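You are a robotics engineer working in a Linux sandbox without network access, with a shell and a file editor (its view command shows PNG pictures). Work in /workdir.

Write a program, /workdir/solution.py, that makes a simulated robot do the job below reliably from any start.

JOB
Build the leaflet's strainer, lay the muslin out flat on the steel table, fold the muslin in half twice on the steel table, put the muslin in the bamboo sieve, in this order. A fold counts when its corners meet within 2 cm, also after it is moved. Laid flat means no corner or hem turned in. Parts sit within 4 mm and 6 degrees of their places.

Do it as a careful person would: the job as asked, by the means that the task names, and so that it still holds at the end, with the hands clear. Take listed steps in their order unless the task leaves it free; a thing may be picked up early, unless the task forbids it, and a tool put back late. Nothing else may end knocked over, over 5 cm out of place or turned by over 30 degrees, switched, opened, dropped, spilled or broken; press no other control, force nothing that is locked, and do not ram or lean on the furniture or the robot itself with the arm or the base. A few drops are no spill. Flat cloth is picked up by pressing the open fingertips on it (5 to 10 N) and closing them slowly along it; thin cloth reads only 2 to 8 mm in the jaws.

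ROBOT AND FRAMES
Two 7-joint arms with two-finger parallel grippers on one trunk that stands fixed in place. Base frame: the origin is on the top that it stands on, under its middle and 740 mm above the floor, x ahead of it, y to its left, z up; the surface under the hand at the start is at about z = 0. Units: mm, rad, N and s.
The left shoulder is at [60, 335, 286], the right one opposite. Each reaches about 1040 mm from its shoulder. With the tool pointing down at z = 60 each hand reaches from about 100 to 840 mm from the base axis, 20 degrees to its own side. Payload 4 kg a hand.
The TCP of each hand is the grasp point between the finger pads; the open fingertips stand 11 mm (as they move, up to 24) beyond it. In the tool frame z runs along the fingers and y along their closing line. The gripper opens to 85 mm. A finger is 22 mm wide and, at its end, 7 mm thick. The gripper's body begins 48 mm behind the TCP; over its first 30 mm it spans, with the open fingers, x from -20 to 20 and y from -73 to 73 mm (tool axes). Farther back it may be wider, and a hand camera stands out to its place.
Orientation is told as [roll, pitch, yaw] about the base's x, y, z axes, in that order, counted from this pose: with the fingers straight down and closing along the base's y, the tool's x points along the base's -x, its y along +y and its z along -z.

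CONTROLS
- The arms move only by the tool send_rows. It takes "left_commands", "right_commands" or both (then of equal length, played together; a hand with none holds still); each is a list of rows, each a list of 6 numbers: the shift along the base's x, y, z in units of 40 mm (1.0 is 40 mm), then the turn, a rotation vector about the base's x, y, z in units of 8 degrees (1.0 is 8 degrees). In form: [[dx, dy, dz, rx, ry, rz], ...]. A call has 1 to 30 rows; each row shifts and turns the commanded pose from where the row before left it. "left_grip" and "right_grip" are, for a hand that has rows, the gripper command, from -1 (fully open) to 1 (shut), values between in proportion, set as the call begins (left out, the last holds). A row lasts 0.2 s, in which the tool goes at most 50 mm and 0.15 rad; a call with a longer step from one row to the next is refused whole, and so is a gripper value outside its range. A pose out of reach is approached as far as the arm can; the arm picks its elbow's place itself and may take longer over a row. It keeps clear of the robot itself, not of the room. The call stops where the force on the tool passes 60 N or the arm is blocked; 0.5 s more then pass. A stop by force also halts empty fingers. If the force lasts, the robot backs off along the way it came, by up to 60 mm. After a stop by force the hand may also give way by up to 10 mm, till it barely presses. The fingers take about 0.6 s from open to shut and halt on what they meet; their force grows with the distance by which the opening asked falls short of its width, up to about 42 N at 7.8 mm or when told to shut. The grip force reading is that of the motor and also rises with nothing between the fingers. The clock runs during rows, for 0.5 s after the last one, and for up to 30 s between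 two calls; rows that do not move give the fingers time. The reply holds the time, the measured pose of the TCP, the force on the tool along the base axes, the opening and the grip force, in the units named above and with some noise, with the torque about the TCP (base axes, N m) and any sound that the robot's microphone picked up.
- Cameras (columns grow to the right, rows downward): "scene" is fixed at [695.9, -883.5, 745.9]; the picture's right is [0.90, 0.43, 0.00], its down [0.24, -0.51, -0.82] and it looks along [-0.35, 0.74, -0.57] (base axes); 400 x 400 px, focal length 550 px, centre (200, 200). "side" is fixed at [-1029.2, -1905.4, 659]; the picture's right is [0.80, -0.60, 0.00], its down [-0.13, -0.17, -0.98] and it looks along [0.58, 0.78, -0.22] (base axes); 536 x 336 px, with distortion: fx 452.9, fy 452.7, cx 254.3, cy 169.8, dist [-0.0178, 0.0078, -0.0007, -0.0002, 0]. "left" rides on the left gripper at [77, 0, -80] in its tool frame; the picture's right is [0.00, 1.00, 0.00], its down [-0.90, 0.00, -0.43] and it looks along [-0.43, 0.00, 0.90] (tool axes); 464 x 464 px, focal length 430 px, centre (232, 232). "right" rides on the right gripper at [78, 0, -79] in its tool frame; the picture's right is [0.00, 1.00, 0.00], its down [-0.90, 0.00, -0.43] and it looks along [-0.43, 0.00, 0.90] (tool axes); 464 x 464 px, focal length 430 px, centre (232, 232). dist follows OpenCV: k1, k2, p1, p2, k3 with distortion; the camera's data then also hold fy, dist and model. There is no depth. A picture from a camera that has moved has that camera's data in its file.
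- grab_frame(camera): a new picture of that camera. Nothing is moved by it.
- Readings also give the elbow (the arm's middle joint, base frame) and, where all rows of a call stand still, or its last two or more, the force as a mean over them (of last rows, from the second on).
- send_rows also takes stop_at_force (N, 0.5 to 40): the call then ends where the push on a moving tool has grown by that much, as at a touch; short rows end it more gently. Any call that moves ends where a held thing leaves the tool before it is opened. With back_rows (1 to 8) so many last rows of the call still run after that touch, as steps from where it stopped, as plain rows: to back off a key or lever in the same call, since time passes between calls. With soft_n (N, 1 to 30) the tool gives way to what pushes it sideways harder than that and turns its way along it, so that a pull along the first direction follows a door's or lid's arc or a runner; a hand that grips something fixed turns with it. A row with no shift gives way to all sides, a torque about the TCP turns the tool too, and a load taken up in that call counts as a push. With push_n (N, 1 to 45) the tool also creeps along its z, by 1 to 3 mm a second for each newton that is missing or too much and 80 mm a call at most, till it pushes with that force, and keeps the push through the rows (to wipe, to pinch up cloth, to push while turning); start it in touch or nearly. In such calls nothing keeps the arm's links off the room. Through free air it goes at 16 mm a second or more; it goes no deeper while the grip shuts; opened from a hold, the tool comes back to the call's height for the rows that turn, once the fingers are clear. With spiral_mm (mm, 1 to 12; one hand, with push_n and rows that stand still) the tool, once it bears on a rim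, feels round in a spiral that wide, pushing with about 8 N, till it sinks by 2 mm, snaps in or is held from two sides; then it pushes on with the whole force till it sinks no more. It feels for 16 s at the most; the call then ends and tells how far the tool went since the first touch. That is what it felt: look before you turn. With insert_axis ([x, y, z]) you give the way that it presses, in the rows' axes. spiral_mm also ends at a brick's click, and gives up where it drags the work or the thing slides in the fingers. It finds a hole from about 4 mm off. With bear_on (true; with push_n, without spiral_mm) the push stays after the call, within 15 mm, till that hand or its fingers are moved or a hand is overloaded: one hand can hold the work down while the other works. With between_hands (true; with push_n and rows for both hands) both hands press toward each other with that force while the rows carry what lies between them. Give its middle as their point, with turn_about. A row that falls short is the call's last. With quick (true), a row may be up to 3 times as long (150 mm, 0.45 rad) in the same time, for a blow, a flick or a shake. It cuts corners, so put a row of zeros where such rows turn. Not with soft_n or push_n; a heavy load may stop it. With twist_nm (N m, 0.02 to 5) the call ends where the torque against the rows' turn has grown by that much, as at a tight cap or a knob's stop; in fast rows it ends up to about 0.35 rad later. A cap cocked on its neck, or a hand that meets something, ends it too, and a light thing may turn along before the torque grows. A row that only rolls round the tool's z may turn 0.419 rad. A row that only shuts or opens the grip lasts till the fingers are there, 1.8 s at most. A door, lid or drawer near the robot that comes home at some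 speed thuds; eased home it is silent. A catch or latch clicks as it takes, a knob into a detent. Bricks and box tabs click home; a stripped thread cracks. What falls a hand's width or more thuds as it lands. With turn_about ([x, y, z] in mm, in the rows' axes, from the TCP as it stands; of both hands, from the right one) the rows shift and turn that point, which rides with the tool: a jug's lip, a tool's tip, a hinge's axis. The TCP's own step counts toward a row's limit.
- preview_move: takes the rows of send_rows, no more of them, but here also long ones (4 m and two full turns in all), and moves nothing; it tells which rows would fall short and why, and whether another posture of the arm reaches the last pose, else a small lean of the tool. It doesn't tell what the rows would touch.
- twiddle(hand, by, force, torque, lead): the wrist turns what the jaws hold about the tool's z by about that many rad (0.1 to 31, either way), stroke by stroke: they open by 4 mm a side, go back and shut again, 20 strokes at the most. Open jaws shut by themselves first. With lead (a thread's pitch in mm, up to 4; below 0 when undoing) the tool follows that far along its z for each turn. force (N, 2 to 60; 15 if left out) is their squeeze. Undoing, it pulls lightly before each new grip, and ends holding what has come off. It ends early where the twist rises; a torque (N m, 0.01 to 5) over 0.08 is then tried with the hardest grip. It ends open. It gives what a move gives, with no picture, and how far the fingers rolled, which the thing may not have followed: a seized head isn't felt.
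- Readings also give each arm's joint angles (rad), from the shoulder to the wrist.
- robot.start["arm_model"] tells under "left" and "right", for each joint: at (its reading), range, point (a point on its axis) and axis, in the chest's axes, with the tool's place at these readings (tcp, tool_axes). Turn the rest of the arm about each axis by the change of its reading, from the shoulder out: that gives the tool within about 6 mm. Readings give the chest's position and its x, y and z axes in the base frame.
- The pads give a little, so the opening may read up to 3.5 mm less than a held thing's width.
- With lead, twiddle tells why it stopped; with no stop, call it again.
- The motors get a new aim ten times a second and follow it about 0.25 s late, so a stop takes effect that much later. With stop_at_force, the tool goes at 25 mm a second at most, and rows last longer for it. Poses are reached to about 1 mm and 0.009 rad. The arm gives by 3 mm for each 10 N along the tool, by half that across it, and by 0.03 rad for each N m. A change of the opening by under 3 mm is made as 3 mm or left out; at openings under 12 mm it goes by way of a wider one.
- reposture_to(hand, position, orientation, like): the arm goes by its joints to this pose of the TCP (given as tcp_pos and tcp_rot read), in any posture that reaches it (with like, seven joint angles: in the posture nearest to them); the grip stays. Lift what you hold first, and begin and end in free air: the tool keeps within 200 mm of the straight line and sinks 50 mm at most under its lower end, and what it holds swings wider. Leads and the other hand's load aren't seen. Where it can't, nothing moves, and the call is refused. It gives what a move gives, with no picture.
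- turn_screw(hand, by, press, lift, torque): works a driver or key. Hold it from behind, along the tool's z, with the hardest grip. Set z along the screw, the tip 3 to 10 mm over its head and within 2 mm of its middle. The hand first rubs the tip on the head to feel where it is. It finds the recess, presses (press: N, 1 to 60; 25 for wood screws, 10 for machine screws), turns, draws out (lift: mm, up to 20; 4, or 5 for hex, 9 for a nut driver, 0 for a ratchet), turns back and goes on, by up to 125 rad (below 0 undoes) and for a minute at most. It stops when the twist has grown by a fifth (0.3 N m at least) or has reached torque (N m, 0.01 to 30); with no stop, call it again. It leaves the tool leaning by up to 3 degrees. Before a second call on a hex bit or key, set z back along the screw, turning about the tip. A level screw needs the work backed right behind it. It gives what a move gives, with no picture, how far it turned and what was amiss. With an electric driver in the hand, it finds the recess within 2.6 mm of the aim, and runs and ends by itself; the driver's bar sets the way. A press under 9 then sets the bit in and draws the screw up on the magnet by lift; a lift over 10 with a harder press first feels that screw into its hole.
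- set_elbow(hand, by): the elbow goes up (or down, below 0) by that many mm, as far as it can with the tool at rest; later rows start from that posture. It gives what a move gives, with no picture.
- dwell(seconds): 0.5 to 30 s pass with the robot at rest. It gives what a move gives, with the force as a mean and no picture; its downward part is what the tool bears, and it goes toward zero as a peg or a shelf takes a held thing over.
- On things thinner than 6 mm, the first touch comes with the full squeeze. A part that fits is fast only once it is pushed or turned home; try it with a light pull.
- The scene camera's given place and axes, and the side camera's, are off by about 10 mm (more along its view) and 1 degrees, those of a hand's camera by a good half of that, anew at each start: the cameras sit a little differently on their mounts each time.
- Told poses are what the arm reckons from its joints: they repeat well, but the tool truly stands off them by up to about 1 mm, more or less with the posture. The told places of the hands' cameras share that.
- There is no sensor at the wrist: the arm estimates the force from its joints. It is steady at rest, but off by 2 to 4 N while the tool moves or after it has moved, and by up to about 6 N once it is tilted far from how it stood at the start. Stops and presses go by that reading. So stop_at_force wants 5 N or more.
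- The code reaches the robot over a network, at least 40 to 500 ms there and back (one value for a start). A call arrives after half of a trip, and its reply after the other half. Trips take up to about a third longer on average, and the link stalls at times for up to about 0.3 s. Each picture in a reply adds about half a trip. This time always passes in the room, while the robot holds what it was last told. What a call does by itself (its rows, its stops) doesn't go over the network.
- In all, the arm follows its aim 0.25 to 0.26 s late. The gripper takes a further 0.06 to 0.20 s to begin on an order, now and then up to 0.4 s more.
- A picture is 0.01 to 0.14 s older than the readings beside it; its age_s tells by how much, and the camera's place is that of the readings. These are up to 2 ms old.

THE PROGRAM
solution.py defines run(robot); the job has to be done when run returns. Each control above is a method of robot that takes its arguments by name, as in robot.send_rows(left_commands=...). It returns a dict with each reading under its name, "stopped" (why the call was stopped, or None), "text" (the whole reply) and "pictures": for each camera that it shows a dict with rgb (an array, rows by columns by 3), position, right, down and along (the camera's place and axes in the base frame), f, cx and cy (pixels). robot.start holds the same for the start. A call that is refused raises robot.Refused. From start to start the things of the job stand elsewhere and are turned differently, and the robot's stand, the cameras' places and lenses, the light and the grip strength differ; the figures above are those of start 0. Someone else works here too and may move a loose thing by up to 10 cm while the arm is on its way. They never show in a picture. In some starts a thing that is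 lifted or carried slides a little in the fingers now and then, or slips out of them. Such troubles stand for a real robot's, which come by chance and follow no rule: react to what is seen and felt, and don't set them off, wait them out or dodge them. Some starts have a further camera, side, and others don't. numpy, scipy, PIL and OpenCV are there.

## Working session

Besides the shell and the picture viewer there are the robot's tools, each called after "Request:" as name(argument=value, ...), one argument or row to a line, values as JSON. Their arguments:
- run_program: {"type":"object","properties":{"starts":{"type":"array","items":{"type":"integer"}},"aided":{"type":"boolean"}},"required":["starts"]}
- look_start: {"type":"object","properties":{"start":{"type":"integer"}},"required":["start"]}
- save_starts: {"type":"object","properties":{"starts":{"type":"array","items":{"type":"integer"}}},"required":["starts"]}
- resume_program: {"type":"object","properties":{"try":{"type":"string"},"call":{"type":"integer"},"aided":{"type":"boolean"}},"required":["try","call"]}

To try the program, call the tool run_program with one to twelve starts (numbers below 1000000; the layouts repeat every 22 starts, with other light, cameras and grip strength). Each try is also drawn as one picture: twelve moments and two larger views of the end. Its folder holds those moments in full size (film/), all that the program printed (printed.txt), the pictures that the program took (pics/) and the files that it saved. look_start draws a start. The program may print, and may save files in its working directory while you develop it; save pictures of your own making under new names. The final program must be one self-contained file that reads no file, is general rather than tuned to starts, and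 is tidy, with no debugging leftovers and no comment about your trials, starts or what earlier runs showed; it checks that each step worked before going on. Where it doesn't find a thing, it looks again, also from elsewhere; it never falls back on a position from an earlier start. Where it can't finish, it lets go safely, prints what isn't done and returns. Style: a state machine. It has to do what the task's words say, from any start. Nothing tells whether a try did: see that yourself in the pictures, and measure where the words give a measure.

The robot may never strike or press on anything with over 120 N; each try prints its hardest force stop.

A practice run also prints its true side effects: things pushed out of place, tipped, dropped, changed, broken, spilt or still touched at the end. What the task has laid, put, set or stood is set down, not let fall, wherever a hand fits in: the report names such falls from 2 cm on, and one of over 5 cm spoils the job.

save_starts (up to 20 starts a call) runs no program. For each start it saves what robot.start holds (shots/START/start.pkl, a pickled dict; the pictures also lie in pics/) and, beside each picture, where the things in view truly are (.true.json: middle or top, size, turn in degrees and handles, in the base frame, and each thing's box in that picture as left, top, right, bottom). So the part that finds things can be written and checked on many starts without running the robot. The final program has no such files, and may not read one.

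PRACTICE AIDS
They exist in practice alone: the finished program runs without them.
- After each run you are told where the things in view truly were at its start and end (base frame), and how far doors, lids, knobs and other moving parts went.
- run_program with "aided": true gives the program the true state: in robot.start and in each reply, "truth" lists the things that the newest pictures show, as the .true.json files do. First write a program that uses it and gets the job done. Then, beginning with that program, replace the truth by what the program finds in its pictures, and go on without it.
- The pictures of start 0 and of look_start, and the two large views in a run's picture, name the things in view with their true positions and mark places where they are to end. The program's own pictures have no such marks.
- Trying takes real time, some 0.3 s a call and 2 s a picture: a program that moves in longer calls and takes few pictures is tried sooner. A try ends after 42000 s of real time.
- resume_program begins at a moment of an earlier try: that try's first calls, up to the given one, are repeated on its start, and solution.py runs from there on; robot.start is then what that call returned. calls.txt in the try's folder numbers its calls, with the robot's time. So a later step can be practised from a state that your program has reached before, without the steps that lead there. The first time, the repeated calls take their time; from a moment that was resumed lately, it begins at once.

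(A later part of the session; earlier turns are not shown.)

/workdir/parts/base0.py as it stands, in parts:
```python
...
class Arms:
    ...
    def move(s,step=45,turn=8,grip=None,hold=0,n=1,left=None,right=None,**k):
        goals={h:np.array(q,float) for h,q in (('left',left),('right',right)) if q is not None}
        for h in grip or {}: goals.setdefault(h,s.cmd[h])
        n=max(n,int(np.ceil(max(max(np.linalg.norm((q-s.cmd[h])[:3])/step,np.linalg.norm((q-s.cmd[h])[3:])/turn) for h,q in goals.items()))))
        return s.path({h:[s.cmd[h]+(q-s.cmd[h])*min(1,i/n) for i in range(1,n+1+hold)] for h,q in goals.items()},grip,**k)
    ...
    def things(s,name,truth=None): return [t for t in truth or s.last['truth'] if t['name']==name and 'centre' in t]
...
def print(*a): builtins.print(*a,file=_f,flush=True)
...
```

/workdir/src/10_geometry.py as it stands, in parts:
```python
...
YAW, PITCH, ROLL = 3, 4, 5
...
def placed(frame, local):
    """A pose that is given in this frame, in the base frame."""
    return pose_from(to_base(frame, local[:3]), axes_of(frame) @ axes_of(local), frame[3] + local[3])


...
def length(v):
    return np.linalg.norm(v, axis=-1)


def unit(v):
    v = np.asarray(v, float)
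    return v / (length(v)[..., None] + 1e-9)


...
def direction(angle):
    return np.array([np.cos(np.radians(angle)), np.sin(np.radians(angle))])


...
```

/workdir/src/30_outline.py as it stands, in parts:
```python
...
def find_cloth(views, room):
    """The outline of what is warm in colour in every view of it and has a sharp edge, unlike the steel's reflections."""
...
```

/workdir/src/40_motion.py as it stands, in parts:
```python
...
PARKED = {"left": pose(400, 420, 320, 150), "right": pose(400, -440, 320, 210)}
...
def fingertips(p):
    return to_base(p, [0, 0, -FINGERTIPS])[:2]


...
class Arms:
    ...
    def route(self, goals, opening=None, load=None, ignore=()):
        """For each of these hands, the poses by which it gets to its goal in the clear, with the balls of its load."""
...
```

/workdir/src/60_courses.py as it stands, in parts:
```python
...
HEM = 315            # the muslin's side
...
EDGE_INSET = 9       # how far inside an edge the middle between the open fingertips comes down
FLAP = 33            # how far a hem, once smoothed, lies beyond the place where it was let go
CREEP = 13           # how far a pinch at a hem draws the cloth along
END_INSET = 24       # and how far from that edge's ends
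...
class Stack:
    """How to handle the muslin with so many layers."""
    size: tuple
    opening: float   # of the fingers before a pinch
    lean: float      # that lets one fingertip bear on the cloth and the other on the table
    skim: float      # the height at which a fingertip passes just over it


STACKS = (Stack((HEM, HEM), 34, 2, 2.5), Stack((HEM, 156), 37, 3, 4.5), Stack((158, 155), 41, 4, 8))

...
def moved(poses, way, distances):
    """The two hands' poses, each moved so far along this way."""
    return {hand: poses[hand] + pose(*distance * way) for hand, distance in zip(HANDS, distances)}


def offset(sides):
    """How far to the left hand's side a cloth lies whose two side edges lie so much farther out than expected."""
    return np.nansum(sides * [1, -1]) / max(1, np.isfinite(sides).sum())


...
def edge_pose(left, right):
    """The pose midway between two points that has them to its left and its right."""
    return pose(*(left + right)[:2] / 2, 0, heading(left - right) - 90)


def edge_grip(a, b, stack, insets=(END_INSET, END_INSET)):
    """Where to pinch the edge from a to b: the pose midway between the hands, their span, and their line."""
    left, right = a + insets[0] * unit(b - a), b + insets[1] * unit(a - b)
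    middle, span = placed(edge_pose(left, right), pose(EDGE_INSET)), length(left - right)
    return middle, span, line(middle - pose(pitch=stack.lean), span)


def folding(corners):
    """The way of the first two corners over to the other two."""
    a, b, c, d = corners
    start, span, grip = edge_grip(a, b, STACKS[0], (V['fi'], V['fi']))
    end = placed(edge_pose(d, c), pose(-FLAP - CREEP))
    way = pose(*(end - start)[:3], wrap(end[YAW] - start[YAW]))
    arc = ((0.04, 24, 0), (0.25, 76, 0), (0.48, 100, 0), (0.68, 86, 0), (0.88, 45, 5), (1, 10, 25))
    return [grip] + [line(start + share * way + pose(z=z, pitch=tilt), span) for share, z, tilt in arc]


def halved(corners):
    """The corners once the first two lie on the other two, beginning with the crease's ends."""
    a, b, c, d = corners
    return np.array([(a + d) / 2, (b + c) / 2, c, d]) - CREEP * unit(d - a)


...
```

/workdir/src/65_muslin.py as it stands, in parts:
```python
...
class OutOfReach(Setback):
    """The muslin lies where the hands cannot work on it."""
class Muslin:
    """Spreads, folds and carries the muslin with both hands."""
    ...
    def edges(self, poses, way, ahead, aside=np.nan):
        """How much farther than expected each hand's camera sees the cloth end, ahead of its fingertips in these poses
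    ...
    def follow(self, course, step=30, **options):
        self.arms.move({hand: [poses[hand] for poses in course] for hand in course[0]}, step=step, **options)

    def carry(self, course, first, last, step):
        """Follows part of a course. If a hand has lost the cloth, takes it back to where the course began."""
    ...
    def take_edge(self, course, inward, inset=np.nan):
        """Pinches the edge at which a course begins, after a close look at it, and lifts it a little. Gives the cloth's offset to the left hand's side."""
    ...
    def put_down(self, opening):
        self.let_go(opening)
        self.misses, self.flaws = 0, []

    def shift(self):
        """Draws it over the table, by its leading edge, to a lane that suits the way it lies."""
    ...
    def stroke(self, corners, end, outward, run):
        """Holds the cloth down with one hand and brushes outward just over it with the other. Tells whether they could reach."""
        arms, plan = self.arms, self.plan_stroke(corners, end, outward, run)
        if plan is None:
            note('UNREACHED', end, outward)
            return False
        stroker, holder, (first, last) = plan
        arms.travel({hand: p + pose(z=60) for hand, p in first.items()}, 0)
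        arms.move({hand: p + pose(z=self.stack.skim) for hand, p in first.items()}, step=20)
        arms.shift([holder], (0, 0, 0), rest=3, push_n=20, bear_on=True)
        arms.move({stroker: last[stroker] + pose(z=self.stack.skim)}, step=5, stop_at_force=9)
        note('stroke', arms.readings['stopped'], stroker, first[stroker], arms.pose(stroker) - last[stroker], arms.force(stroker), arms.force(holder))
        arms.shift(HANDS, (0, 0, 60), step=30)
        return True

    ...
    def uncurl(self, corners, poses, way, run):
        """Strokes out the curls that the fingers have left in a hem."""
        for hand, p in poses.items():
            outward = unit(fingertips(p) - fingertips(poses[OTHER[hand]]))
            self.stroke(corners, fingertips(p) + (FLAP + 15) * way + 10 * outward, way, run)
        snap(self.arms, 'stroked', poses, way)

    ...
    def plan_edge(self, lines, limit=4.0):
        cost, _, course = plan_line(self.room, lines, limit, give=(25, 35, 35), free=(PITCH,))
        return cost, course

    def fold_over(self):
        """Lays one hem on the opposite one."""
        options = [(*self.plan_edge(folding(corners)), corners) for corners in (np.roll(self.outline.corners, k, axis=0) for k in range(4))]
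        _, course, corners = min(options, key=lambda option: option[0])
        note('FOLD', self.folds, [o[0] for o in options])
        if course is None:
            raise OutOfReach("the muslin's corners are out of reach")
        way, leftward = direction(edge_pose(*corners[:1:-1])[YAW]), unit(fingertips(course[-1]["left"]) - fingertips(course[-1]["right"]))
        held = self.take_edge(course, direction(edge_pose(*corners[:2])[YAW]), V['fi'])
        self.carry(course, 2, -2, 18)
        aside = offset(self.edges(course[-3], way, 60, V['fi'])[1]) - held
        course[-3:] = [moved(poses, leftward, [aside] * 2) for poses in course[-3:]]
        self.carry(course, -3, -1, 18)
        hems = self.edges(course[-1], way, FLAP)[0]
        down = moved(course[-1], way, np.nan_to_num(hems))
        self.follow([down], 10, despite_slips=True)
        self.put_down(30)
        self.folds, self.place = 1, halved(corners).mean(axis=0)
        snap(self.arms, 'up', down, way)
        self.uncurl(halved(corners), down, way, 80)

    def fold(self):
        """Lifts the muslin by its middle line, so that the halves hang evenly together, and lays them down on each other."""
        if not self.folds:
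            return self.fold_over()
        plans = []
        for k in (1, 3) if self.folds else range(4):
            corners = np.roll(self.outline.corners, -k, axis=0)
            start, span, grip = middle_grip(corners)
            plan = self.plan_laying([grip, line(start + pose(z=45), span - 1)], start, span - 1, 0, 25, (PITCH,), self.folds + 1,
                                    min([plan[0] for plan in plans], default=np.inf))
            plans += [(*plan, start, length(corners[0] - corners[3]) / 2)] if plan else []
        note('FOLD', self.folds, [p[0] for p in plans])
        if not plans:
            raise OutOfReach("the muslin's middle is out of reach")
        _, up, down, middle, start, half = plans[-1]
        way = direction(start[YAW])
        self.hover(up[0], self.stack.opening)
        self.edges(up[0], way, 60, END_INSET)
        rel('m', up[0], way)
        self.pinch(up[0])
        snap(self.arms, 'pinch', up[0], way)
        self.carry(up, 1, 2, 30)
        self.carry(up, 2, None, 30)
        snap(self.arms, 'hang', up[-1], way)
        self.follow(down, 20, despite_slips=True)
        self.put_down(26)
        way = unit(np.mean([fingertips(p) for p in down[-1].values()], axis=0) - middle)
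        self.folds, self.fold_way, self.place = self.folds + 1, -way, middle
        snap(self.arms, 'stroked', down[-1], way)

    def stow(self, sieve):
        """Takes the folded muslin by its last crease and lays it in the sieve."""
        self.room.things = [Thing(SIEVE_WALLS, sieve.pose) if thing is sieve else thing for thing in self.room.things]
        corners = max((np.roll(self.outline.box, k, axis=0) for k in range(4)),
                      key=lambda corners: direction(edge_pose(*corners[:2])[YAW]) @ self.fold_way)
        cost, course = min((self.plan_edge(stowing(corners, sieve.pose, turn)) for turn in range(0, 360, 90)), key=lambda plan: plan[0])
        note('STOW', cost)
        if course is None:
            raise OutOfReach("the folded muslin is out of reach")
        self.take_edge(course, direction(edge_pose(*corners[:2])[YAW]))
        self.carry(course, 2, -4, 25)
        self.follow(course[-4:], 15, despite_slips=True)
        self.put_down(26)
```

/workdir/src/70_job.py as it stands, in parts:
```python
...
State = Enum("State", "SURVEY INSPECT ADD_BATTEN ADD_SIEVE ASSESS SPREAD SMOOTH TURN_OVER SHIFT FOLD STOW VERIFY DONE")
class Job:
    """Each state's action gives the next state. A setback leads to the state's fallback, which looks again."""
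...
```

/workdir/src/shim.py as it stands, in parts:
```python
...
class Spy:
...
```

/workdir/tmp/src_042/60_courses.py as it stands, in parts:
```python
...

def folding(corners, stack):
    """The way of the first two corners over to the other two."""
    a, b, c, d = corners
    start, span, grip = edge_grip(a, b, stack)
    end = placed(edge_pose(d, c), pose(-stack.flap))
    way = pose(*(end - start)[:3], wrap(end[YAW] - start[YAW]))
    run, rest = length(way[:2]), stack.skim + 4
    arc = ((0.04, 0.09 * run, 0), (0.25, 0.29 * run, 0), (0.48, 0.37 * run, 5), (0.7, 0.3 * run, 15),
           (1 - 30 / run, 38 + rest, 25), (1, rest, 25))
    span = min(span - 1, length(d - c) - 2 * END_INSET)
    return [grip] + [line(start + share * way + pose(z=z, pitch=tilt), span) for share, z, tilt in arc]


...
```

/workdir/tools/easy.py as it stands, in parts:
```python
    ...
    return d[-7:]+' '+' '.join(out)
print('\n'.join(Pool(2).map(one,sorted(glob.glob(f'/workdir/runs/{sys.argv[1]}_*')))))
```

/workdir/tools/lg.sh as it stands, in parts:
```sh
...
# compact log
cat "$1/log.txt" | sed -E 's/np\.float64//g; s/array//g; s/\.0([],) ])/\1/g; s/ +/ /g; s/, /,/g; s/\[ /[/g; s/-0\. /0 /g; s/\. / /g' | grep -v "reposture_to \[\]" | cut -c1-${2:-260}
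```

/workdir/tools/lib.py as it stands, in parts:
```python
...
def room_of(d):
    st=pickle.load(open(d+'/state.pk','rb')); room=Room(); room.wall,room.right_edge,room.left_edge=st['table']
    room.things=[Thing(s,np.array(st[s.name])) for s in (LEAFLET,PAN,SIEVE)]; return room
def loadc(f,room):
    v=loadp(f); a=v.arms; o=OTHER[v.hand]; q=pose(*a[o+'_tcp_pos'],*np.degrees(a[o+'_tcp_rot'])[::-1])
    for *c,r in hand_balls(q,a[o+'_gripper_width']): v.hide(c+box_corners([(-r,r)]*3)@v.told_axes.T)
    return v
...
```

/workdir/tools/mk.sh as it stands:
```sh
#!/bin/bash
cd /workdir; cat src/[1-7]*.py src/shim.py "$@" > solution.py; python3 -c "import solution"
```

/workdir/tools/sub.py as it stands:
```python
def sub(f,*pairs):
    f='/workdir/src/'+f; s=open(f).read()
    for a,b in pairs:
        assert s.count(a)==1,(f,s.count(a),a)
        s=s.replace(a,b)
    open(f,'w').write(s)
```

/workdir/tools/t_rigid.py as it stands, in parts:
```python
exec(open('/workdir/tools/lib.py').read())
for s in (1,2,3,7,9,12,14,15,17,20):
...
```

```bash
cd /workdir; cat > tmp/e.py <<'E'
exec(open('/workdir/tools/sub.py').read())
sub('60_courses.py',('''def folding(corners):''','''def folding(corners, stack):'''),
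('''edge_grip(a, b, STACKS[0], (V['fi'], V['fi']))
    end = placed(edge_pose(d, c), pose(-FLAP - CREEP))''','''edge_grip(a, b, stack, [V['fi'] if stack is STACKS[0] else END_INSET] * 2)
    end = placed(edge_pose(d, c), pose(-stack.flap - CREEP))'''),
('(1, 10, 25))','(1, stack.skim + 8, 30))'),
('''    skim: float      # the height at which a fingertip passes just over it
''','''    skim: float      # the height at which a fingertip passes just over it
    flap: float      # how far its edge, once smoothed, lies beyond the place where it was let go
'''),
('2, 2.5), Stack((HEM, 156), 37, 3, 4.5), Stack((158, 155), 41, 4, 8))','2, 2.5, 33), Stack((HEM, 156), 40, 3, 4.5, 36), Stack((158, 155), 41, 4, 8, 0))'),
('''FLAP = 33            # how far a hem, once smoothed, lies beyond the place where it was let go
''',''))
s=open('/workdir/src/65_muslin.py').read()
def rep(a,b,new):
    global s
    i=s.index(a); j=s.index(b,i); s=s[:i]+new+s[j:]
rep('    def fold_over(','    def fold(','''    def fold_over(self):
        """Lays one edge on the opposite one: the edge for which this fold and the next are easiest."""
        options, stack, inset = [], self.stack, END_INSET if self.folds else V['fi']
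        for k in (1, 3) if self.folds else range(4):
            corners = np.roll(self.outline.corners, -k, axis=0)
            cost, course = self.plan_edge(folding(corners, stack))
            if course and not self.folds:
                cost += min(5, *(self.plan_edge(folding(np.roll(halved(corners), j, axis=0), STACKS[1]))[0] for j in (1, 3))) / 2
                cost += 1.0 * (length(corners[:2].mean(axis=0) - np.mean(self.tried_tips or [[0, 0]], axis=0)) > 90)
            options.append((cost, course, corners))
        _, course, corners = min(options, key=lambda option: option[0])
        note('FOLD', self.folds, [o[0] for o in options])
        if course is None:
            raise OutOfReach("the muslin's corners are out of reach")
        way, leftward = direction(edge_pose(*corners[:1:-1])[YAW]), unit(fingertips(course[-1]["left"]) - fingertips(course[-1]["right"]))
        held = self.take_edge(course, direction(edge_pose(*corners[:2])[YAW]), inset)
        self.carry(course, 2, -2, 18)
        aside = offset(self.edges(course[-3], way, 60, inset)[1]) - held
        course[-3:] = [moved(poses, leftward, [aside] * 2) for poses in course[-3:]]
        self.carry(course, -3, -1, 18)
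        hems = self.edges(course[-1], way, stack.flap)[0]
        down = moved(course[-1], way, np.nan_to_num(hems))
        self.follow([down], 10, despite_slips=True)
        self.put_down(30)
        self.folds, self.fold_way, self.place = self.folds + 1, way, halved(corners).mean(axis=0)
        snap(self.arms, 'up', down, way)
        for p, corner in zip(down.values(), corners[:1:-1]):
            self.stroke(halved(corners), corner + 14 * unit(corners[2:].mean(axis=0) - corner) - (CREEP - 12) * way, way, 80)
        snap(self.arms, 'stroked', down, way)

''')
open('/workdir/src/65_muslin.py','w').write(s)
sub('65_muslin.py',("        if not self.folds:\n            return self.fold_over()","        if not self.folds or V['direct']:\n            return self.fold_over()"),
('(FLAP + 15)','(self.stack.flap + 15)'),
('''        arms.move({stroker: last[stroker] + pose(z=self.stack.skim)}, step=5, stop_at_force=9)
''','''        if self.folds:
            arms.shift([stroker], (0, 0, 0), rest=2, push_n=4)
            arms.move({stroker: arms.pose(stroker) + last[stroker] - first[stroker]}, step=7, push_n=4)
        else:
            arms.move({stroker: last[stroker] + pose(z=self.stack.skim)}, step=5, stop_at_force=9)
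'''),
("        self.follow(course[-4:], 15, despite_slips=True)\n","        snap(self.arms, 'hang', course[-5], self.fold_way)\n        self.follow(course[-4:], 15, despite_slips=True)\n"))
sub('shim.py',("V=dict(","V=dict(direct=1,"))
E
python3 tmp/e.py; cat > tmp/r_full.py <<'E'
def run(robot):
  try:
    k=int(np.sum(robot.start['pictures']['scene']['rgb'][::50,::50]))
    V.update(fi=(24,45)[k%2],ti=(24,45)[k%2],direct=k//2%2,F=k//4%2==0); note('VAR',V)
    job=Job(Spy(robot)); a,f,n=job.states[State.ASSESS]; job.states[State.ASSESS]=(a,f,14); job.run()
  except Exception as e: note(traceback.format_exc()); print('EXC',e)
E
tools/mk.sh tmp/r_full.py; grep -n "def pinch" -A10 src/65_muslin.py | head -3
cat > tools/t_dry.py <<'E'
# dry run of the muslin's actions on logged pictures, with arms that just arrive
exec(open('/workdir/tools/lib.py').read())
def note(*a): print(*[round(float(x),2) if isinstance(x,(float,np.floating)) else str(x)[:60].replace('\n','') for x in a])
def rel(*a): pass
snap=true=rel
V=eval(sys.argv[3]) if len(sys.argv)>3 else {}
d=glob.glob(f'/workdir/runs/{sys.argv[1]}')[0]; room=room_of(d)
class FA(Arms):
    def __init__(s): s.room=room; s.P=dict(PARKED); s.readings={'stopped':None}
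    def pose(s,h): return s.P[h].copy()
    def opening(s,h): return 2
    def force(s,h): return 0
    def play(s,paths,*a,**k): s.P.update({h:p[-1] for h,p in paths.items()})
    def travel(s,goals,opening=None): s.move(s.route(goals,opening))
    def look(s,h): return VS[h=='right']
L=[l for l in open(d+'/log.txt') if ' LOOK ' in l]; files=sorted(glob.glob(d+'/p*.pkl')); M=Muslin(FA(),room)
for a in sys.argv[2].split(','):
    j,f,act=a.split(':'); l=L[int(j)]; n=int(l[1:].split()[0]); k=int(l.split('LOOK ')[1].split()[0])
    VS=[loadc(x,room) for x in [x for x in files if int(x.split('/p')[-1][:-4])<=n][-k:]]
    M.outline=find_cloth(VS,room); M.place=M.outline.middle; M.folds=int(f); M.misses=1; t=time.time()
    getattr(M,act)(*[room.things[2]]*(act=='stow')); print('--',act,round(time.time()-t))
E
python3 tools/t_dry.py 042_start46 0:0:spread,1:0:turn_over,5:0:fold,6:1:fold,7:2:stow "dict(fi=24,ti=24,direct=1,F=False)"
```

```text
123:    def pinch(self, poses, gathered=None):
124-        """Presses the open fingertips on the cloth, gathers it between the hands if asked to, and closes them along it."""
125-        arms = self.arms
PAIR 1.79 [ 345.6 -200.5] 99.82 [432.2 -71.9] 55.09 flip False {'left': array([451.6,  85.1,  32.5, 264. , -12. ,  -6. ]), 
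pinched [2, 2]
stretch 0 287.0 [2, 2]
-- spread 1
hemcosts [np.float64(0.7), np.float64(1.66), np.float64(1.88)]
PAIR 1.0 [215.2 -50.2] 95.91 [477.7 111. ] 106.92 flip True {'right': array([138.9, 134.6,  31. , 180. ,  -6. ,   0. ]),
pinched [2, 2]
stretch 0 287.0 [2, 2]
-- turn_over 1
FOLD 0 [np.float64(2.5099004870642427), np.float64(1.78260850528537
hems [ 5.5  nan  1.1 -0.9]
pinched [2, 2]
hems [nan 2.7 nan 3.6]
hems [15.   nan 16.2  nan]
stroke None left [464.9 194.5  25.7  51.6   6.    6. ] [0.  0.  4.5 0.  0.  0. ] 0 0
stroke None right [261.4 -16.5  26.2 219.6   6.  -12. ] [0.  0.  4.5 0.  0.  0. ] 0 0
-- fold 7
FOLD 1 [np.float64(0.6222454152716282), np.float64(3.46591489826701
hems [ 2.   3.   0.8 -2.4]
pinched [2, 2]
hems [ nan -3.   nan  1.2]
hems [14.1  nan 14.4  nan]
stroke None left [458.7 180.7  25.7  50.5   6.    6. ] [ 0. -0.  8.  0.  0.  0.] 0 0
stroke None right [360.4  88.2  25.  386.5  -6.    0. ] [-0. -0.  8.  0.  0.  0.] 0 0
-- fold 3
STOW infTraceback (most recent call last):
  File "/workdir/tools/t_dry.py", line 21, in <module>
    getattr(M,act)(*[room.things[2]]*(act=='stow')); print('--',act,round(time.time()-t))
    ~~~~~~~~~~~~~~^^^^^^^^^^^^^^^^^^^^^^^^^^^^^^^^^
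  File "/workdir/src/65_muslin.py", line 387, in stow
    raise OutOfReach("the folded muslin is out of reach")
OutOfReach: the folded muslin is out of reach
```

```bash
cd /workdir && ls && wc -l src/*.py solution.py && ls runs | tail -20
```

```text
log.txt
parts
pics
runs
shots
solution.py
src
start0
tmp
tools
   107 src/10_geometry.py
   317 src/20_vision.py
   135 src/30_outline.py
   339 src/40_motion.py
   305 src/50_strainer.py
   207 src/60_courses.py
   392 src/65_muslin.py
   138 src/70_job.py
    44 src/shim.py
  1990 solution.py
  3974 total
038_start45
038_start47
039_start14
040_start34
041_start34
042_start46
042_start48
042_start49
042_start50
042_start51
042_start52
042_start53
042_start54
042_start55
042_start56
042_start57
042_start58
043_start56
044_start56
045_start56
```

```bash
cd /workdir && cat src/65_muslin.py
```

```text
# ---------------------------------------------------------------- the muslin

SIEVE_WALLS = Shape("sieve", tuple(box for wall in ((99, 108), (-108, -99))
                                  for box in ((wall, (-108, 108), (0, 42)), ((-108, 108), wall, (0, 42)))), 90)


class OutOfReach(Setback):
    """The muslin lies where the hands cannot work on it."""


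class Muslin:
    """Spreads, folds and carries the muslin with both hands."""

    def __init__(self, arms, room):
        self.arms, self.room = arms, room
        self.lanes = [lanes_in(room, stack) for stack in STACKS]
        self.place, self.outline = min(self.lanes[0])[2], None
        self.folds, self.fold_way = 0, None
        self.lays, self.turned, self.shifts, self.misses = 0, False, 0, 0
        self.flaws = []                       # how rumpled it was before each smoothing since it was last put down
        self.tried_tips, self.doubt = [], 0.0

    # ---- looking

    def glance(self, place):
        """A view from each hand, looking back towards the robot, where the steel mirrors least."""
        return self.arms.look_from({
            hand: self.arms.viewpoint(hand, at_height(place + [-15, 50 * SIDE[hand]], 0), 560,
                                      [180 + 35 * SIDE[hand]], (20, 28)) for hand in HANDS})

    def look(self):
        """Finds the outline, and looks from elsewhere for as long as that shows more of it."""
        views, place, unseen = [], self.place, np.inf
        for elsewhere in ((330, -60), (330, 260), (200, 60), None):
            views += self.glance(np.clip(place, (230, -90), (420, 170)))
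            self.outline, place = find_cloth(views, self.room), elsewhere
            if self.outline is not None:
                if not 12 <= len(self.outline.hidden) < unseen - 8:
                    break
                place, unseen = self.outline.hidden.mean(axis=0), len(self.outline.hidden)
        if self.outline is None:
            raise Setback("the muslin is not in view on the table")
        self.place = self.outline.middle
        note('LOOK', len(views), round(self.outline.area / HEM ** 2, 2), self.outline.sides, self.outline.dents, self.place, true('muslin'))

    def edges(self, poses, way, ahead, aside=np.nan):
        """How much farther than expected each hand's camera sees the cloth end, ahead of its fingertips in these poses
        and beside them. Not a number where it sees no edge."""
        found = []
        for hand in HANDS:
            view, tips = self.arms.look(hand), fingertips(poses[hand])
            outward = unit(tips - fingertips(poses[OTHER[hand]]))
            found.append([edge_beyond(view, tips + ahead * way, np.sign(ahead) * way, -outward),
                          edge_beyond(view, tips + aside * outward + 20 * way, outward, way) if aside > 0 else np.nan])
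        note('hems', np.array(found).ravel())
        return np.transpose(found)

    @property
    def stack(self):
        return STACKS[self.folds]

    @property
    def cover(self):
        """The area that it covers, as a share of what it should."""
        return self.outline.area / np.prod(self.stack.size)

    @property
    def flaw(self):
        return np.maximum([*self.outline.dents - 8, *shortfall(self.outline, self.stack) - 10], 0).sum()

    def is_in_shape(self):
        """Whether it lacks no more than smoothing."""
        if self.cover < (0.74 if self.turned and self.lays > 1 else 0.85):
            return False
        return (self.outline.sides < np.tile(self.stack.size, 2) * 1.03 + 9).all()

    def is_neat(self):
        """Whether no corner or hem is turned in. A corner that only curls up looks a little blunt however often it is stroked."""
        allowance = 4 * (len(self.flaws) > 1)
        return (self.cover > 0.92 and self.outline.dents.max() <= 12 + allowance
                and shortfall(self.outline, self.stack).max() <= 16 + allowance)

    def yields_to_smoothing(self):
        least = 3 if self.turned or self.folds else 1
        return len(self.flaws) < least or len(self.flaws) < 5 and self.flaw < self.flaws[-1] - 6

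    def lies_in(self, sieve):
        """Whether the sieve's floor is covered with cloth, and its rim is bare."""
        self.arms.park("left")
        view = self.arms.look_at("right", sieve.pose[:3], 370, [270], [0])
        points = Grid((-104, -104), (105, 105), 2.0).points
        out = np.abs(points).max(axis=-1)
        cloth = pale(*view.tint) & view.clear
        floor, rim = (sample(cloth, view.project(to_base(sieve.pose, at_height(points, z)))) for z in (8, 42))
        note('END', floor[out < 60].mean(), rim[out > 101].mean(), true('muslin'))
        return floor[out < 60].mean() > 0.5 and rim[out > 101].mean() < 0.06

    # ---- handling

    def follow(self, course, step=30, **options):
        self.arms.move({hand: [poses[hand] for poses in course] for hand in course[0]}, step=step, **options)

    def carry(self, course, first, last, step):
        """Follows part of a course. If a hand has lost the cloth, takes it back to where the course began."""
        arms = self.arms
        try:
            self.follow(course[first:last], step)
            if min(map(arms.opening, HANDS)) < 0.4:
                raise Slipped("the muslin is not between the fingers")
        except Setback:
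            reached = np.argmin([length(poses["left"] - arms.pose("left")) for poses in course[:last]])
            back = course[reached:0:-1] + [{hand: p + pose(z=self.stack.skim + 2) for hand, p in course[0].items()}]
            self.follow(back, step, despite_slips=True)
            self.let_go()
            self.misses, self.flaws = self.misses + 1, []
            raise

    def hover(self, poses, opening):
        self.arms.travel({hand: p + pose(z=85) for hand, p in poses.items()}, opening)

    def pinch(self, poses, gathered=None):
        """Presses the open fingertips on the cloth, gathers it between the hands if asked to, and closes them along it."""
        arms = self.arms
        arms.move({hand: p + pose(z=6) for hand, p in poses.items()}, step=20, rest=2)
        arms.shift(HANDS, (0, 0, 0), rest=7, push_n=9)
        if gathered and length(gathered["left"] - poses["left"]) > 3:
            arms.move({hand: arms.pose(hand) + gathered[hand] - poses[hand] for hand in HANDS}, step=8, push_n=9)
        arms.grip(HANDS, 0, push_n=9)
        note('pinched', [arms.opening(h) for h in HANDS])

    def take_edge(self, course, inward, inset=np.nan):
        """Pinches the edge at which a course begins, after a close look at it, and lifts it a little. Gives the cloth's offset to the left hand's side."""
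        self.hover(course[0], self.stack.opening)
        hems, sides = self.edges(course[0], inward, -EDGE_INSET, inset)
        if np.isnan(hems).any() and not self.misses:
            self.misses += 1
            raise Setback("the muslin's edge is not where it was")
        course[0] = moved(course[0], -inward, np.nan_to_num(hems))
        rel('b', course[0], inward)
        self.pinch(course[0])
        self.carry(course, 1, 2, 30)
        return offset(sides)

    def let_go(self, opening=PINCH_OPENING):
        self.arms.grip(HANDS, opening)
        self.arms.shift(HANDS, (0, 0, 70), step=18, rest=0)

    def put_down(self, opening):
        self.let_go(opening)
        self.misses, self.flaws = 0, []

    def shift(self):
        """Draws it over the table, by its leading edge, to a lane that suits the way it lies."""
        yaw = heading(self.outline.box[1] - self.outline.box[0])
        goal = min(lane for lane in self.lanes[self.folds] if abs(wrap(lane[1] - yaw, 90)) <= 8)[2]
        if length(goal - self.place) < 35:
            goal = goal + 55 * direction(270 + 135 * self.shifts)
        self.shifts += 1
        way, rim = unit(goal - self.place), self.outline.points
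        point = rim[(unit(rim - self.place) @ way).argmax()] - 30 * way
        plans = [plan_course(self.room, [{hand: unwound(hand, pose(*point, 0, yaw)) + pose(*by)} for by in ((0, 0), goal - self.place)])
                 for hand in HANDS for yaw in range(0, 360, 60)]
        (hand, press), = min(plans, key=lambda plan: plan[0])[1][0].items()
        note('SHIFT', hand, press, goal, min(p[0] for p in plans))
        self.arms.drag(hand, press + pose(z=self.stack.skim), goal - self.place)
        self.place = goal

    # ---- smoothing

    def plan_stroke(self, corners, end, outward, run):
        best, plan, start = 2.0, None, end - run * outward
        for rank, place in enumerate(holds_for(corners, start, outward)):
            for turn, (stroker, holder), yaw in itertools.product((90, 270, 0, 180), (HANDS, HANDS[::-1]),
                                                                  (heading(start - place), 180, 120, 240)):
                hold, first = unwound(holder, pose(*place, 0, yaw)), unwound(stroker, pose(*start, 0, heading(outward) + turn))
                extra = 0.15 * rank + 0.4 * (turn % 180 == 0)
                if extra < best:
                    stations = [{holder: hold, stroker: first + pose(*ahead * outward)} for ahead in (0, run)]
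                    cost, course = plan_course(self.room, stations, best - extra, give=(45, 25, 35))
                    if course:
                        best, plan = cost + extra - 0.05, (stroker, holder, course)
        return plan

    def stroke(self, corners, end, outward, run):
        """Holds the cloth down with one hand and brushes outward just over it with the other. Tells whether they could reach."""
        arms, plan = self.arms, self.plan_stroke(corners, end, outward, run)
        if plan is None:
            note('UNREACHED', end, outward)
            return False
        stroker, holder, (first, last) = plan
        arms.travel({hand: p + pose(z=60) for hand, p in first.items()}, 0)
        arms.move({hand: p + pose(z=self.stack.skim) for hand, p in first.items()}, step=20)
        arms.shift([holder], (0, 0, 0), rest=3, push_n=20, bear_on=True)
        if self.folds:
            arms.shift([stroker], (0, 0, 0), rest=2, push_n=4)
            arms.move({stroker: arms.pose(stroker) + last[stroker] - first[stroker]}, step=7, push_n=4)
        else:
            arms.move({stroker: last[stroker] + pose(z=self.stack.skim)}, step=5, stop_at_force=9)
        note('stroke', arms.readings['stopped'], stroker, first[stroker], arms.pose(stroker) - last[stroker], arms.force(stroker), arms.force(holder))
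        arms.shift(HANDS, (0, 0, 60), step=30)
        return True

    def smooth(self):
        """Strokes out what is turned in, by turns along the hems and along the diagonals."""
        note('PASS', len(self.flaws))
        strokes = strokes_for(self.outline, self.stack, len(self.flaws) % 2)
        reached = [self.stroke(self.outline.corners, *stroke) for stroke in strokes]
        if reached and not any(reached):
            raise OutOfReach("a corner of the muslin is out of reach")
        self.flaws.append(self.flaw)

    def uncurl(self, corners, poses, way, run):
        """Strokes out the curls that the fingers have left in a hem."""
        for hand, p in poses.items():
            outward = unit(fingertips(p) - fingertips(poses[OTHER[hand]]))
            self.stroke(corners, fingertips(p) + (self.stack.flap + 15) * way + 10 * outward, way, run)
        snap(self.arms, 'stroked', poses, way)

    # ---- laying out

    def plan_laying(self, lifting, start, span, splay, tilt, free, folds=0, limit=np.inf):
        """The easiest way on from the first lines of a lift to laying the muslin in a lane: cost, up, down, and its middle then."""
        holds = [hold for hold in TWO_HANDED if plan_line(self.room, lifting[:1], 1.5, [hold], free=free)[2]]
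        best, plan = min(min(self.lanes[folds])[0] + 2, limit), None
        for extra, angle, middle in sorted((cost + abs(wrap(angle - start[YAW])) / 300, angle, middle)
                                           for cost, angle, middle in self.lanes[folds]):
            if extra + 0.25 > best:
                break
            up, down = trailing(start, middle, angle, STACKS[folds].size[1], tilt)
            lines = lifting + [line(p, span, splay) for p in up + down] + [line(down[-1], HEM - 30 if splay else span, splay)]
            cost, _, course = plan_line(self.room, lines, min(1.5, best - extra), holds, free=free)
            if course:
                best, plan = cost + extra, (cost + extra, course[:-1 - len(down)], course[-1 - len(down):-1], middle)
        return plan

    def plan_spreading(self, a, b, flipped):
        """Plans lifting the muslin by two tips, and laying it out with the same or the other face up."""
        tips = [pose(*tip.place - (np.interp(tip.angle, (55, 80), (20, 42)) + 5 * (self.misses % 3)) * tip.outward, 0, heading(tip.outward))
                for tip in ((a, b) if flipped else (b, a))]
        start, splay, way = edge_pose(*tips), 135 if flipped else 45, (tips[0] - tips[1])[:2]
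        for tip, side in zip(tips, (1, -1)):
            tip[YAW] = start[YAW] + side * splay + wrap(tip[YAW] - start[YAW] - side * splay)
        span = min(length(way), HEM - 50)
        gathered = [tip - pose(*side * unit(way) * (length(way) - span) / 2) for tip, side in zip(tips, (1, -1))]
        return self.plan_laying([tips, gathered, [tip + pose(z=60) for tip in gathered]], start, span, splay, 0, (YAW, PITCH))

    def spread(self):
        """Lifts the muslin by the two tips likeliest to be the ends of a hem, draws it taut between them and lays it out."""
        arms, outline, flipped = self.arms, self.outline, V['F'] or self.lays > 0

        def cost(pair):
            tried = sum(length(tip.place - place) < 55 for tip in pair for place in self.tried_tips)
            return hem_cost(outline, *pair) + self.doubt * tried

        for a, b in sorted(itertools.permutations(outline.tips, 2), key=cost)[:10]:
            plan = self.plan_spreading(a, b, flipped) if length(a.place - b.place) > 130 else None
            note('PAIR', cost((a, b)), a.place, a.angle, b.place, b.angle, 'flip', flipped, plan and plan[2][-1])
            if plan:
                break
        else:
            raise OutOfReach("no two tips of the muslin are within reach")
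        _, up, down, middle = plan
        self.tried_tips, self.doubt = [a.place, b.place], 0.3 * self.misses
        self.hover(up[0], PINCH_OPENING)
        self.pinch(up[0], up[1])
        self.carry(up[1:], 1, 2, 30)
        self.follow(up[3:], 40, despite_slips=True)
        self.follow([widened(up[-1], HEM - 28)], 3, stop_at_force=7, despite_slips=True)
        span = length(fingertips(arms.pose("left")) - fingertips(arms.pose("right"))) - 8
        note('stretch', 0, span + 8, [arms.opening(h) for h in HANDS])
        down = [widened(poses, span) for poses in down]
        self.follow(down, despite_slips=True)
        self.put_down(PINCH_OPENING)
        self.place, self.lays, self.turned = middle, self.lays + 1, flipped
        self.tried_tips, self.doubt = [fingertips(p) for p in down[-1].values()], 1.5 if span < HEM - 55 else 0.3

    def plan_turning(self, a, b):
        start, span, grip = edge_grip(a, b, self.stack, (V['ti'], V['ti']))
        plan = self.plan_laying([grip, line(start + pose(z=60), span - 2)], start, span - 2, 0, 20, (PITCH,))
        note('PAIR', 0, a, 0, b, 0, 'TURN', plan and plan[2][-1])
        return plan and (direction(start[YAW]), *plan[1:])

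    def sound_hems(self):
        """The ends of the hems that lie straight and open, the soundest first."""
        outline = self.outline
        if self.is_in_shape():
            return sorted(((outline.corners[k - 1], outline.corners[k], outline.dents[[k - 1, k]].max()) for k in range(4)), key=lambda h: h[2])
        hems = [(a.place, b.place, hem_cost(outline, a, b)) for a, b in itertools.permutations(outline.tips, 2)]
        note('hemcosts', sorted(round(h[2], 2) for h in hems)[:3])
        return sorted((hem for hem in hems if hem[2] < 0.75 and length(hem[0] - hem[1]) > HEM - 45
                       and all(length(end - tip) > 55 for end in hem[:2] for tip in self.tried_tips)), key=lambda h: h[2])

    def turn_over(self):
        """Lays the muslin out by a hem with the other face up, so that corners tucked under it come to lie on top."""
        plan = next(filter(None, (self.plan_turning(a, b) for a, b, _ in self.sound_hems())), None)
        if plan is None:
            if not self.is_in_shape():
                return self.spread()
            raise OutOfReach("no hem of the muslin is within reach")
        inward, up, down, middle = plan
        self.take_edge(up, inward)
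        self.follow(up[2:], 40, despite_slips=True)
        self.follow(down, despite_slips=True)
        self.put_down(48)
        self.place, self.lays, self.turned = middle, self.lays + 1, True
        self.tried_tips = [fingertips(p) for p in down[-1].values()]
        way = unit(np.mean(self.tried_tips, axis=0) - middle)
        snap(self.arms, 'up', down[-1], way)
        self.uncurl(middle + HEM / 2 ** 0.5 * direction(heading(way) + np.arange(45, 360, 90)).T, down[-1], way, 110)

    # ---- folding and stowing

    def plan_edge(self, lines, limit=4.0):
        cost, _, course = plan_line(self.room, lines, limit, give=(25, 35, 35), free=(PITCH,))
        return cost, course

    def fold_over(self):
        """Lays one edge on the opposite one: the edge for which this fold and the next are easiest."""
        options, stack, inset = [], self.stack, END_INSET if self.folds else V['fi']
        for k in (1, 3) if self.folds else range(4):
            corners = np.roll(self.outline.corners, -k, axis=0)
            cost, course = self.plan_edge(folding(corners, stack))
            if course and not self.folds:
                cost += min(5, *(self.plan_edge(folding(np.roll(halved(corners), j, axis=0), STACKS[1]))[0] for j in (1, 3))) / 2
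                cost += 1.0 * (length(corners[:2].mean(axis=0) - np.mean(self.tried_tips or [[0, 0]], axis=0)) > 90)
            options.append((cost, course, corners))
        _, course, corners = min(options, key=lambda option: option[0])
        note('FOLD', self.folds, [o[0] for o in options])
        if course is None:
            raise OutOfReach("the muslin's corners are out of reach")
        way, leftward = direction(edge_pose(*corners[:1:-1])[YAW]), unit(fingertips(course[-1]["left"]) - fingertips(course[-1]["right"]))
        held = self.take_edge(course, direction(edge_pose(*corners[:2])[YAW]), inset)
        self.carry(course, 2, -2, 18)
        aside = offset(self.edges(course[-3], way, 60, inset)[1]) - held
        course[-3:] = [moved(poses, leftward, [aside] * 2) for poses in course[-3:]]
        self.carry(course, -3, -1, 18)
        hems = self.edges(course[-1], way, stack.flap)[0]
        down = moved(course[-1], way, np.nan_to_num(hems))
        self.follow([down], 10, despite_slips=True)
        self.put_down(30)
        self.folds, self.fold_way, self.place = self.folds + 1, way, halved(corners).mean(axis=0)
        snap(self.arms, 'up', down, way)
        for p, corner in zip(down.values(), corners[:1:-1]):
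            self.stroke(halved(corners), corner + 14 * unit(corners[2:].mean(axis=0) - corner) - (CREEP - 12) * way, way, 80)
        snap(self.arms, 'stroked', down, way)

    def fold(self):
        """Lifts the muslin by its middle line, so that the halves hang evenly together, and lays them down on each other."""
        if not self.folds or V['direct']:
            return self.fold_over()
        plans = []
        for k in (1, 3) if self.folds else range(4):
            corners = np.roll(self.outline.corners, -k, axis=0)
            start, span, grip = middle_grip(corners)
            plan = self.plan_laying([grip, line(start + pose(z=45), span - 1)], start, span - 1, 0, 25, (PITCH,), self.folds + 1,
                                    min([plan[0] for plan in plans], default=np.inf))
            plans += [(*plan, start, length(corners[0] - corners[3]) / 2)] if plan else []
        note('FOLD', self.folds, [p[0] for p in plans])
        if not plans:
            raise OutOfReach("the muslin's middle is out of reach")
        _, up, down, middle, start, half = plans[-1]
        way = direction(start[YAW])
        self.hover(up[0], self.stack.opening)
        self.edges(up[0], way, 60, END_INSET)
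        rel('m', up[0], way)
        self.pinch(up[0])
        snap(self.arms, 'pinch', up[0], way)
        self.carry(up, 1, 2, 30)
        self.carry(up, 2, None, 30)
        snap(self.arms, 'hang', up[-1], way)
        self.follow(down, 20, despite_slips=True)
        self.put_down(26)
        way = unit(np.mean([fingertips(p) for p in down[-1].values()], axis=0) - middle)
        self.folds, self.fold_way, self.place = self.folds + 1, -way, middle
        snap(self.arms, 'stroked', down[-1], way)

    def stow(self, sieve):
        """Takes the folded muslin by its last crease and lays it in the sieve."""
        self.room.things = [Thing(SIEVE_WALLS, sieve.pose) if thing is sieve else thing for thing in self.room.things]
        corners = max((np.roll(self.outline.box, k, axis=0) for k in range(4)),
                      key=lambda corners: direction(edge_pose(*corners[:2])[YAW]) @ self.fold_way)
        cost, course = min((self.plan_edge(stowing(corners, sieve.pose, turn)) for turn in range(0, 360, 90)), key=lambda plan: plan[0])
        note('STOW', cost)
        if course is None:
            raise OutOfReach("the folded muslin is out of reach")
        self.take_edge(course, direction(edge_pose(*corners[:2])[YAW]))
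        self.carry(course, 2, -4, 25)
        snap(self.arms, 'hang', course[-5], self.fold_way)
        self.follow(course[-4:], 15, despite_slips=True)
        self.put_down(26)
```

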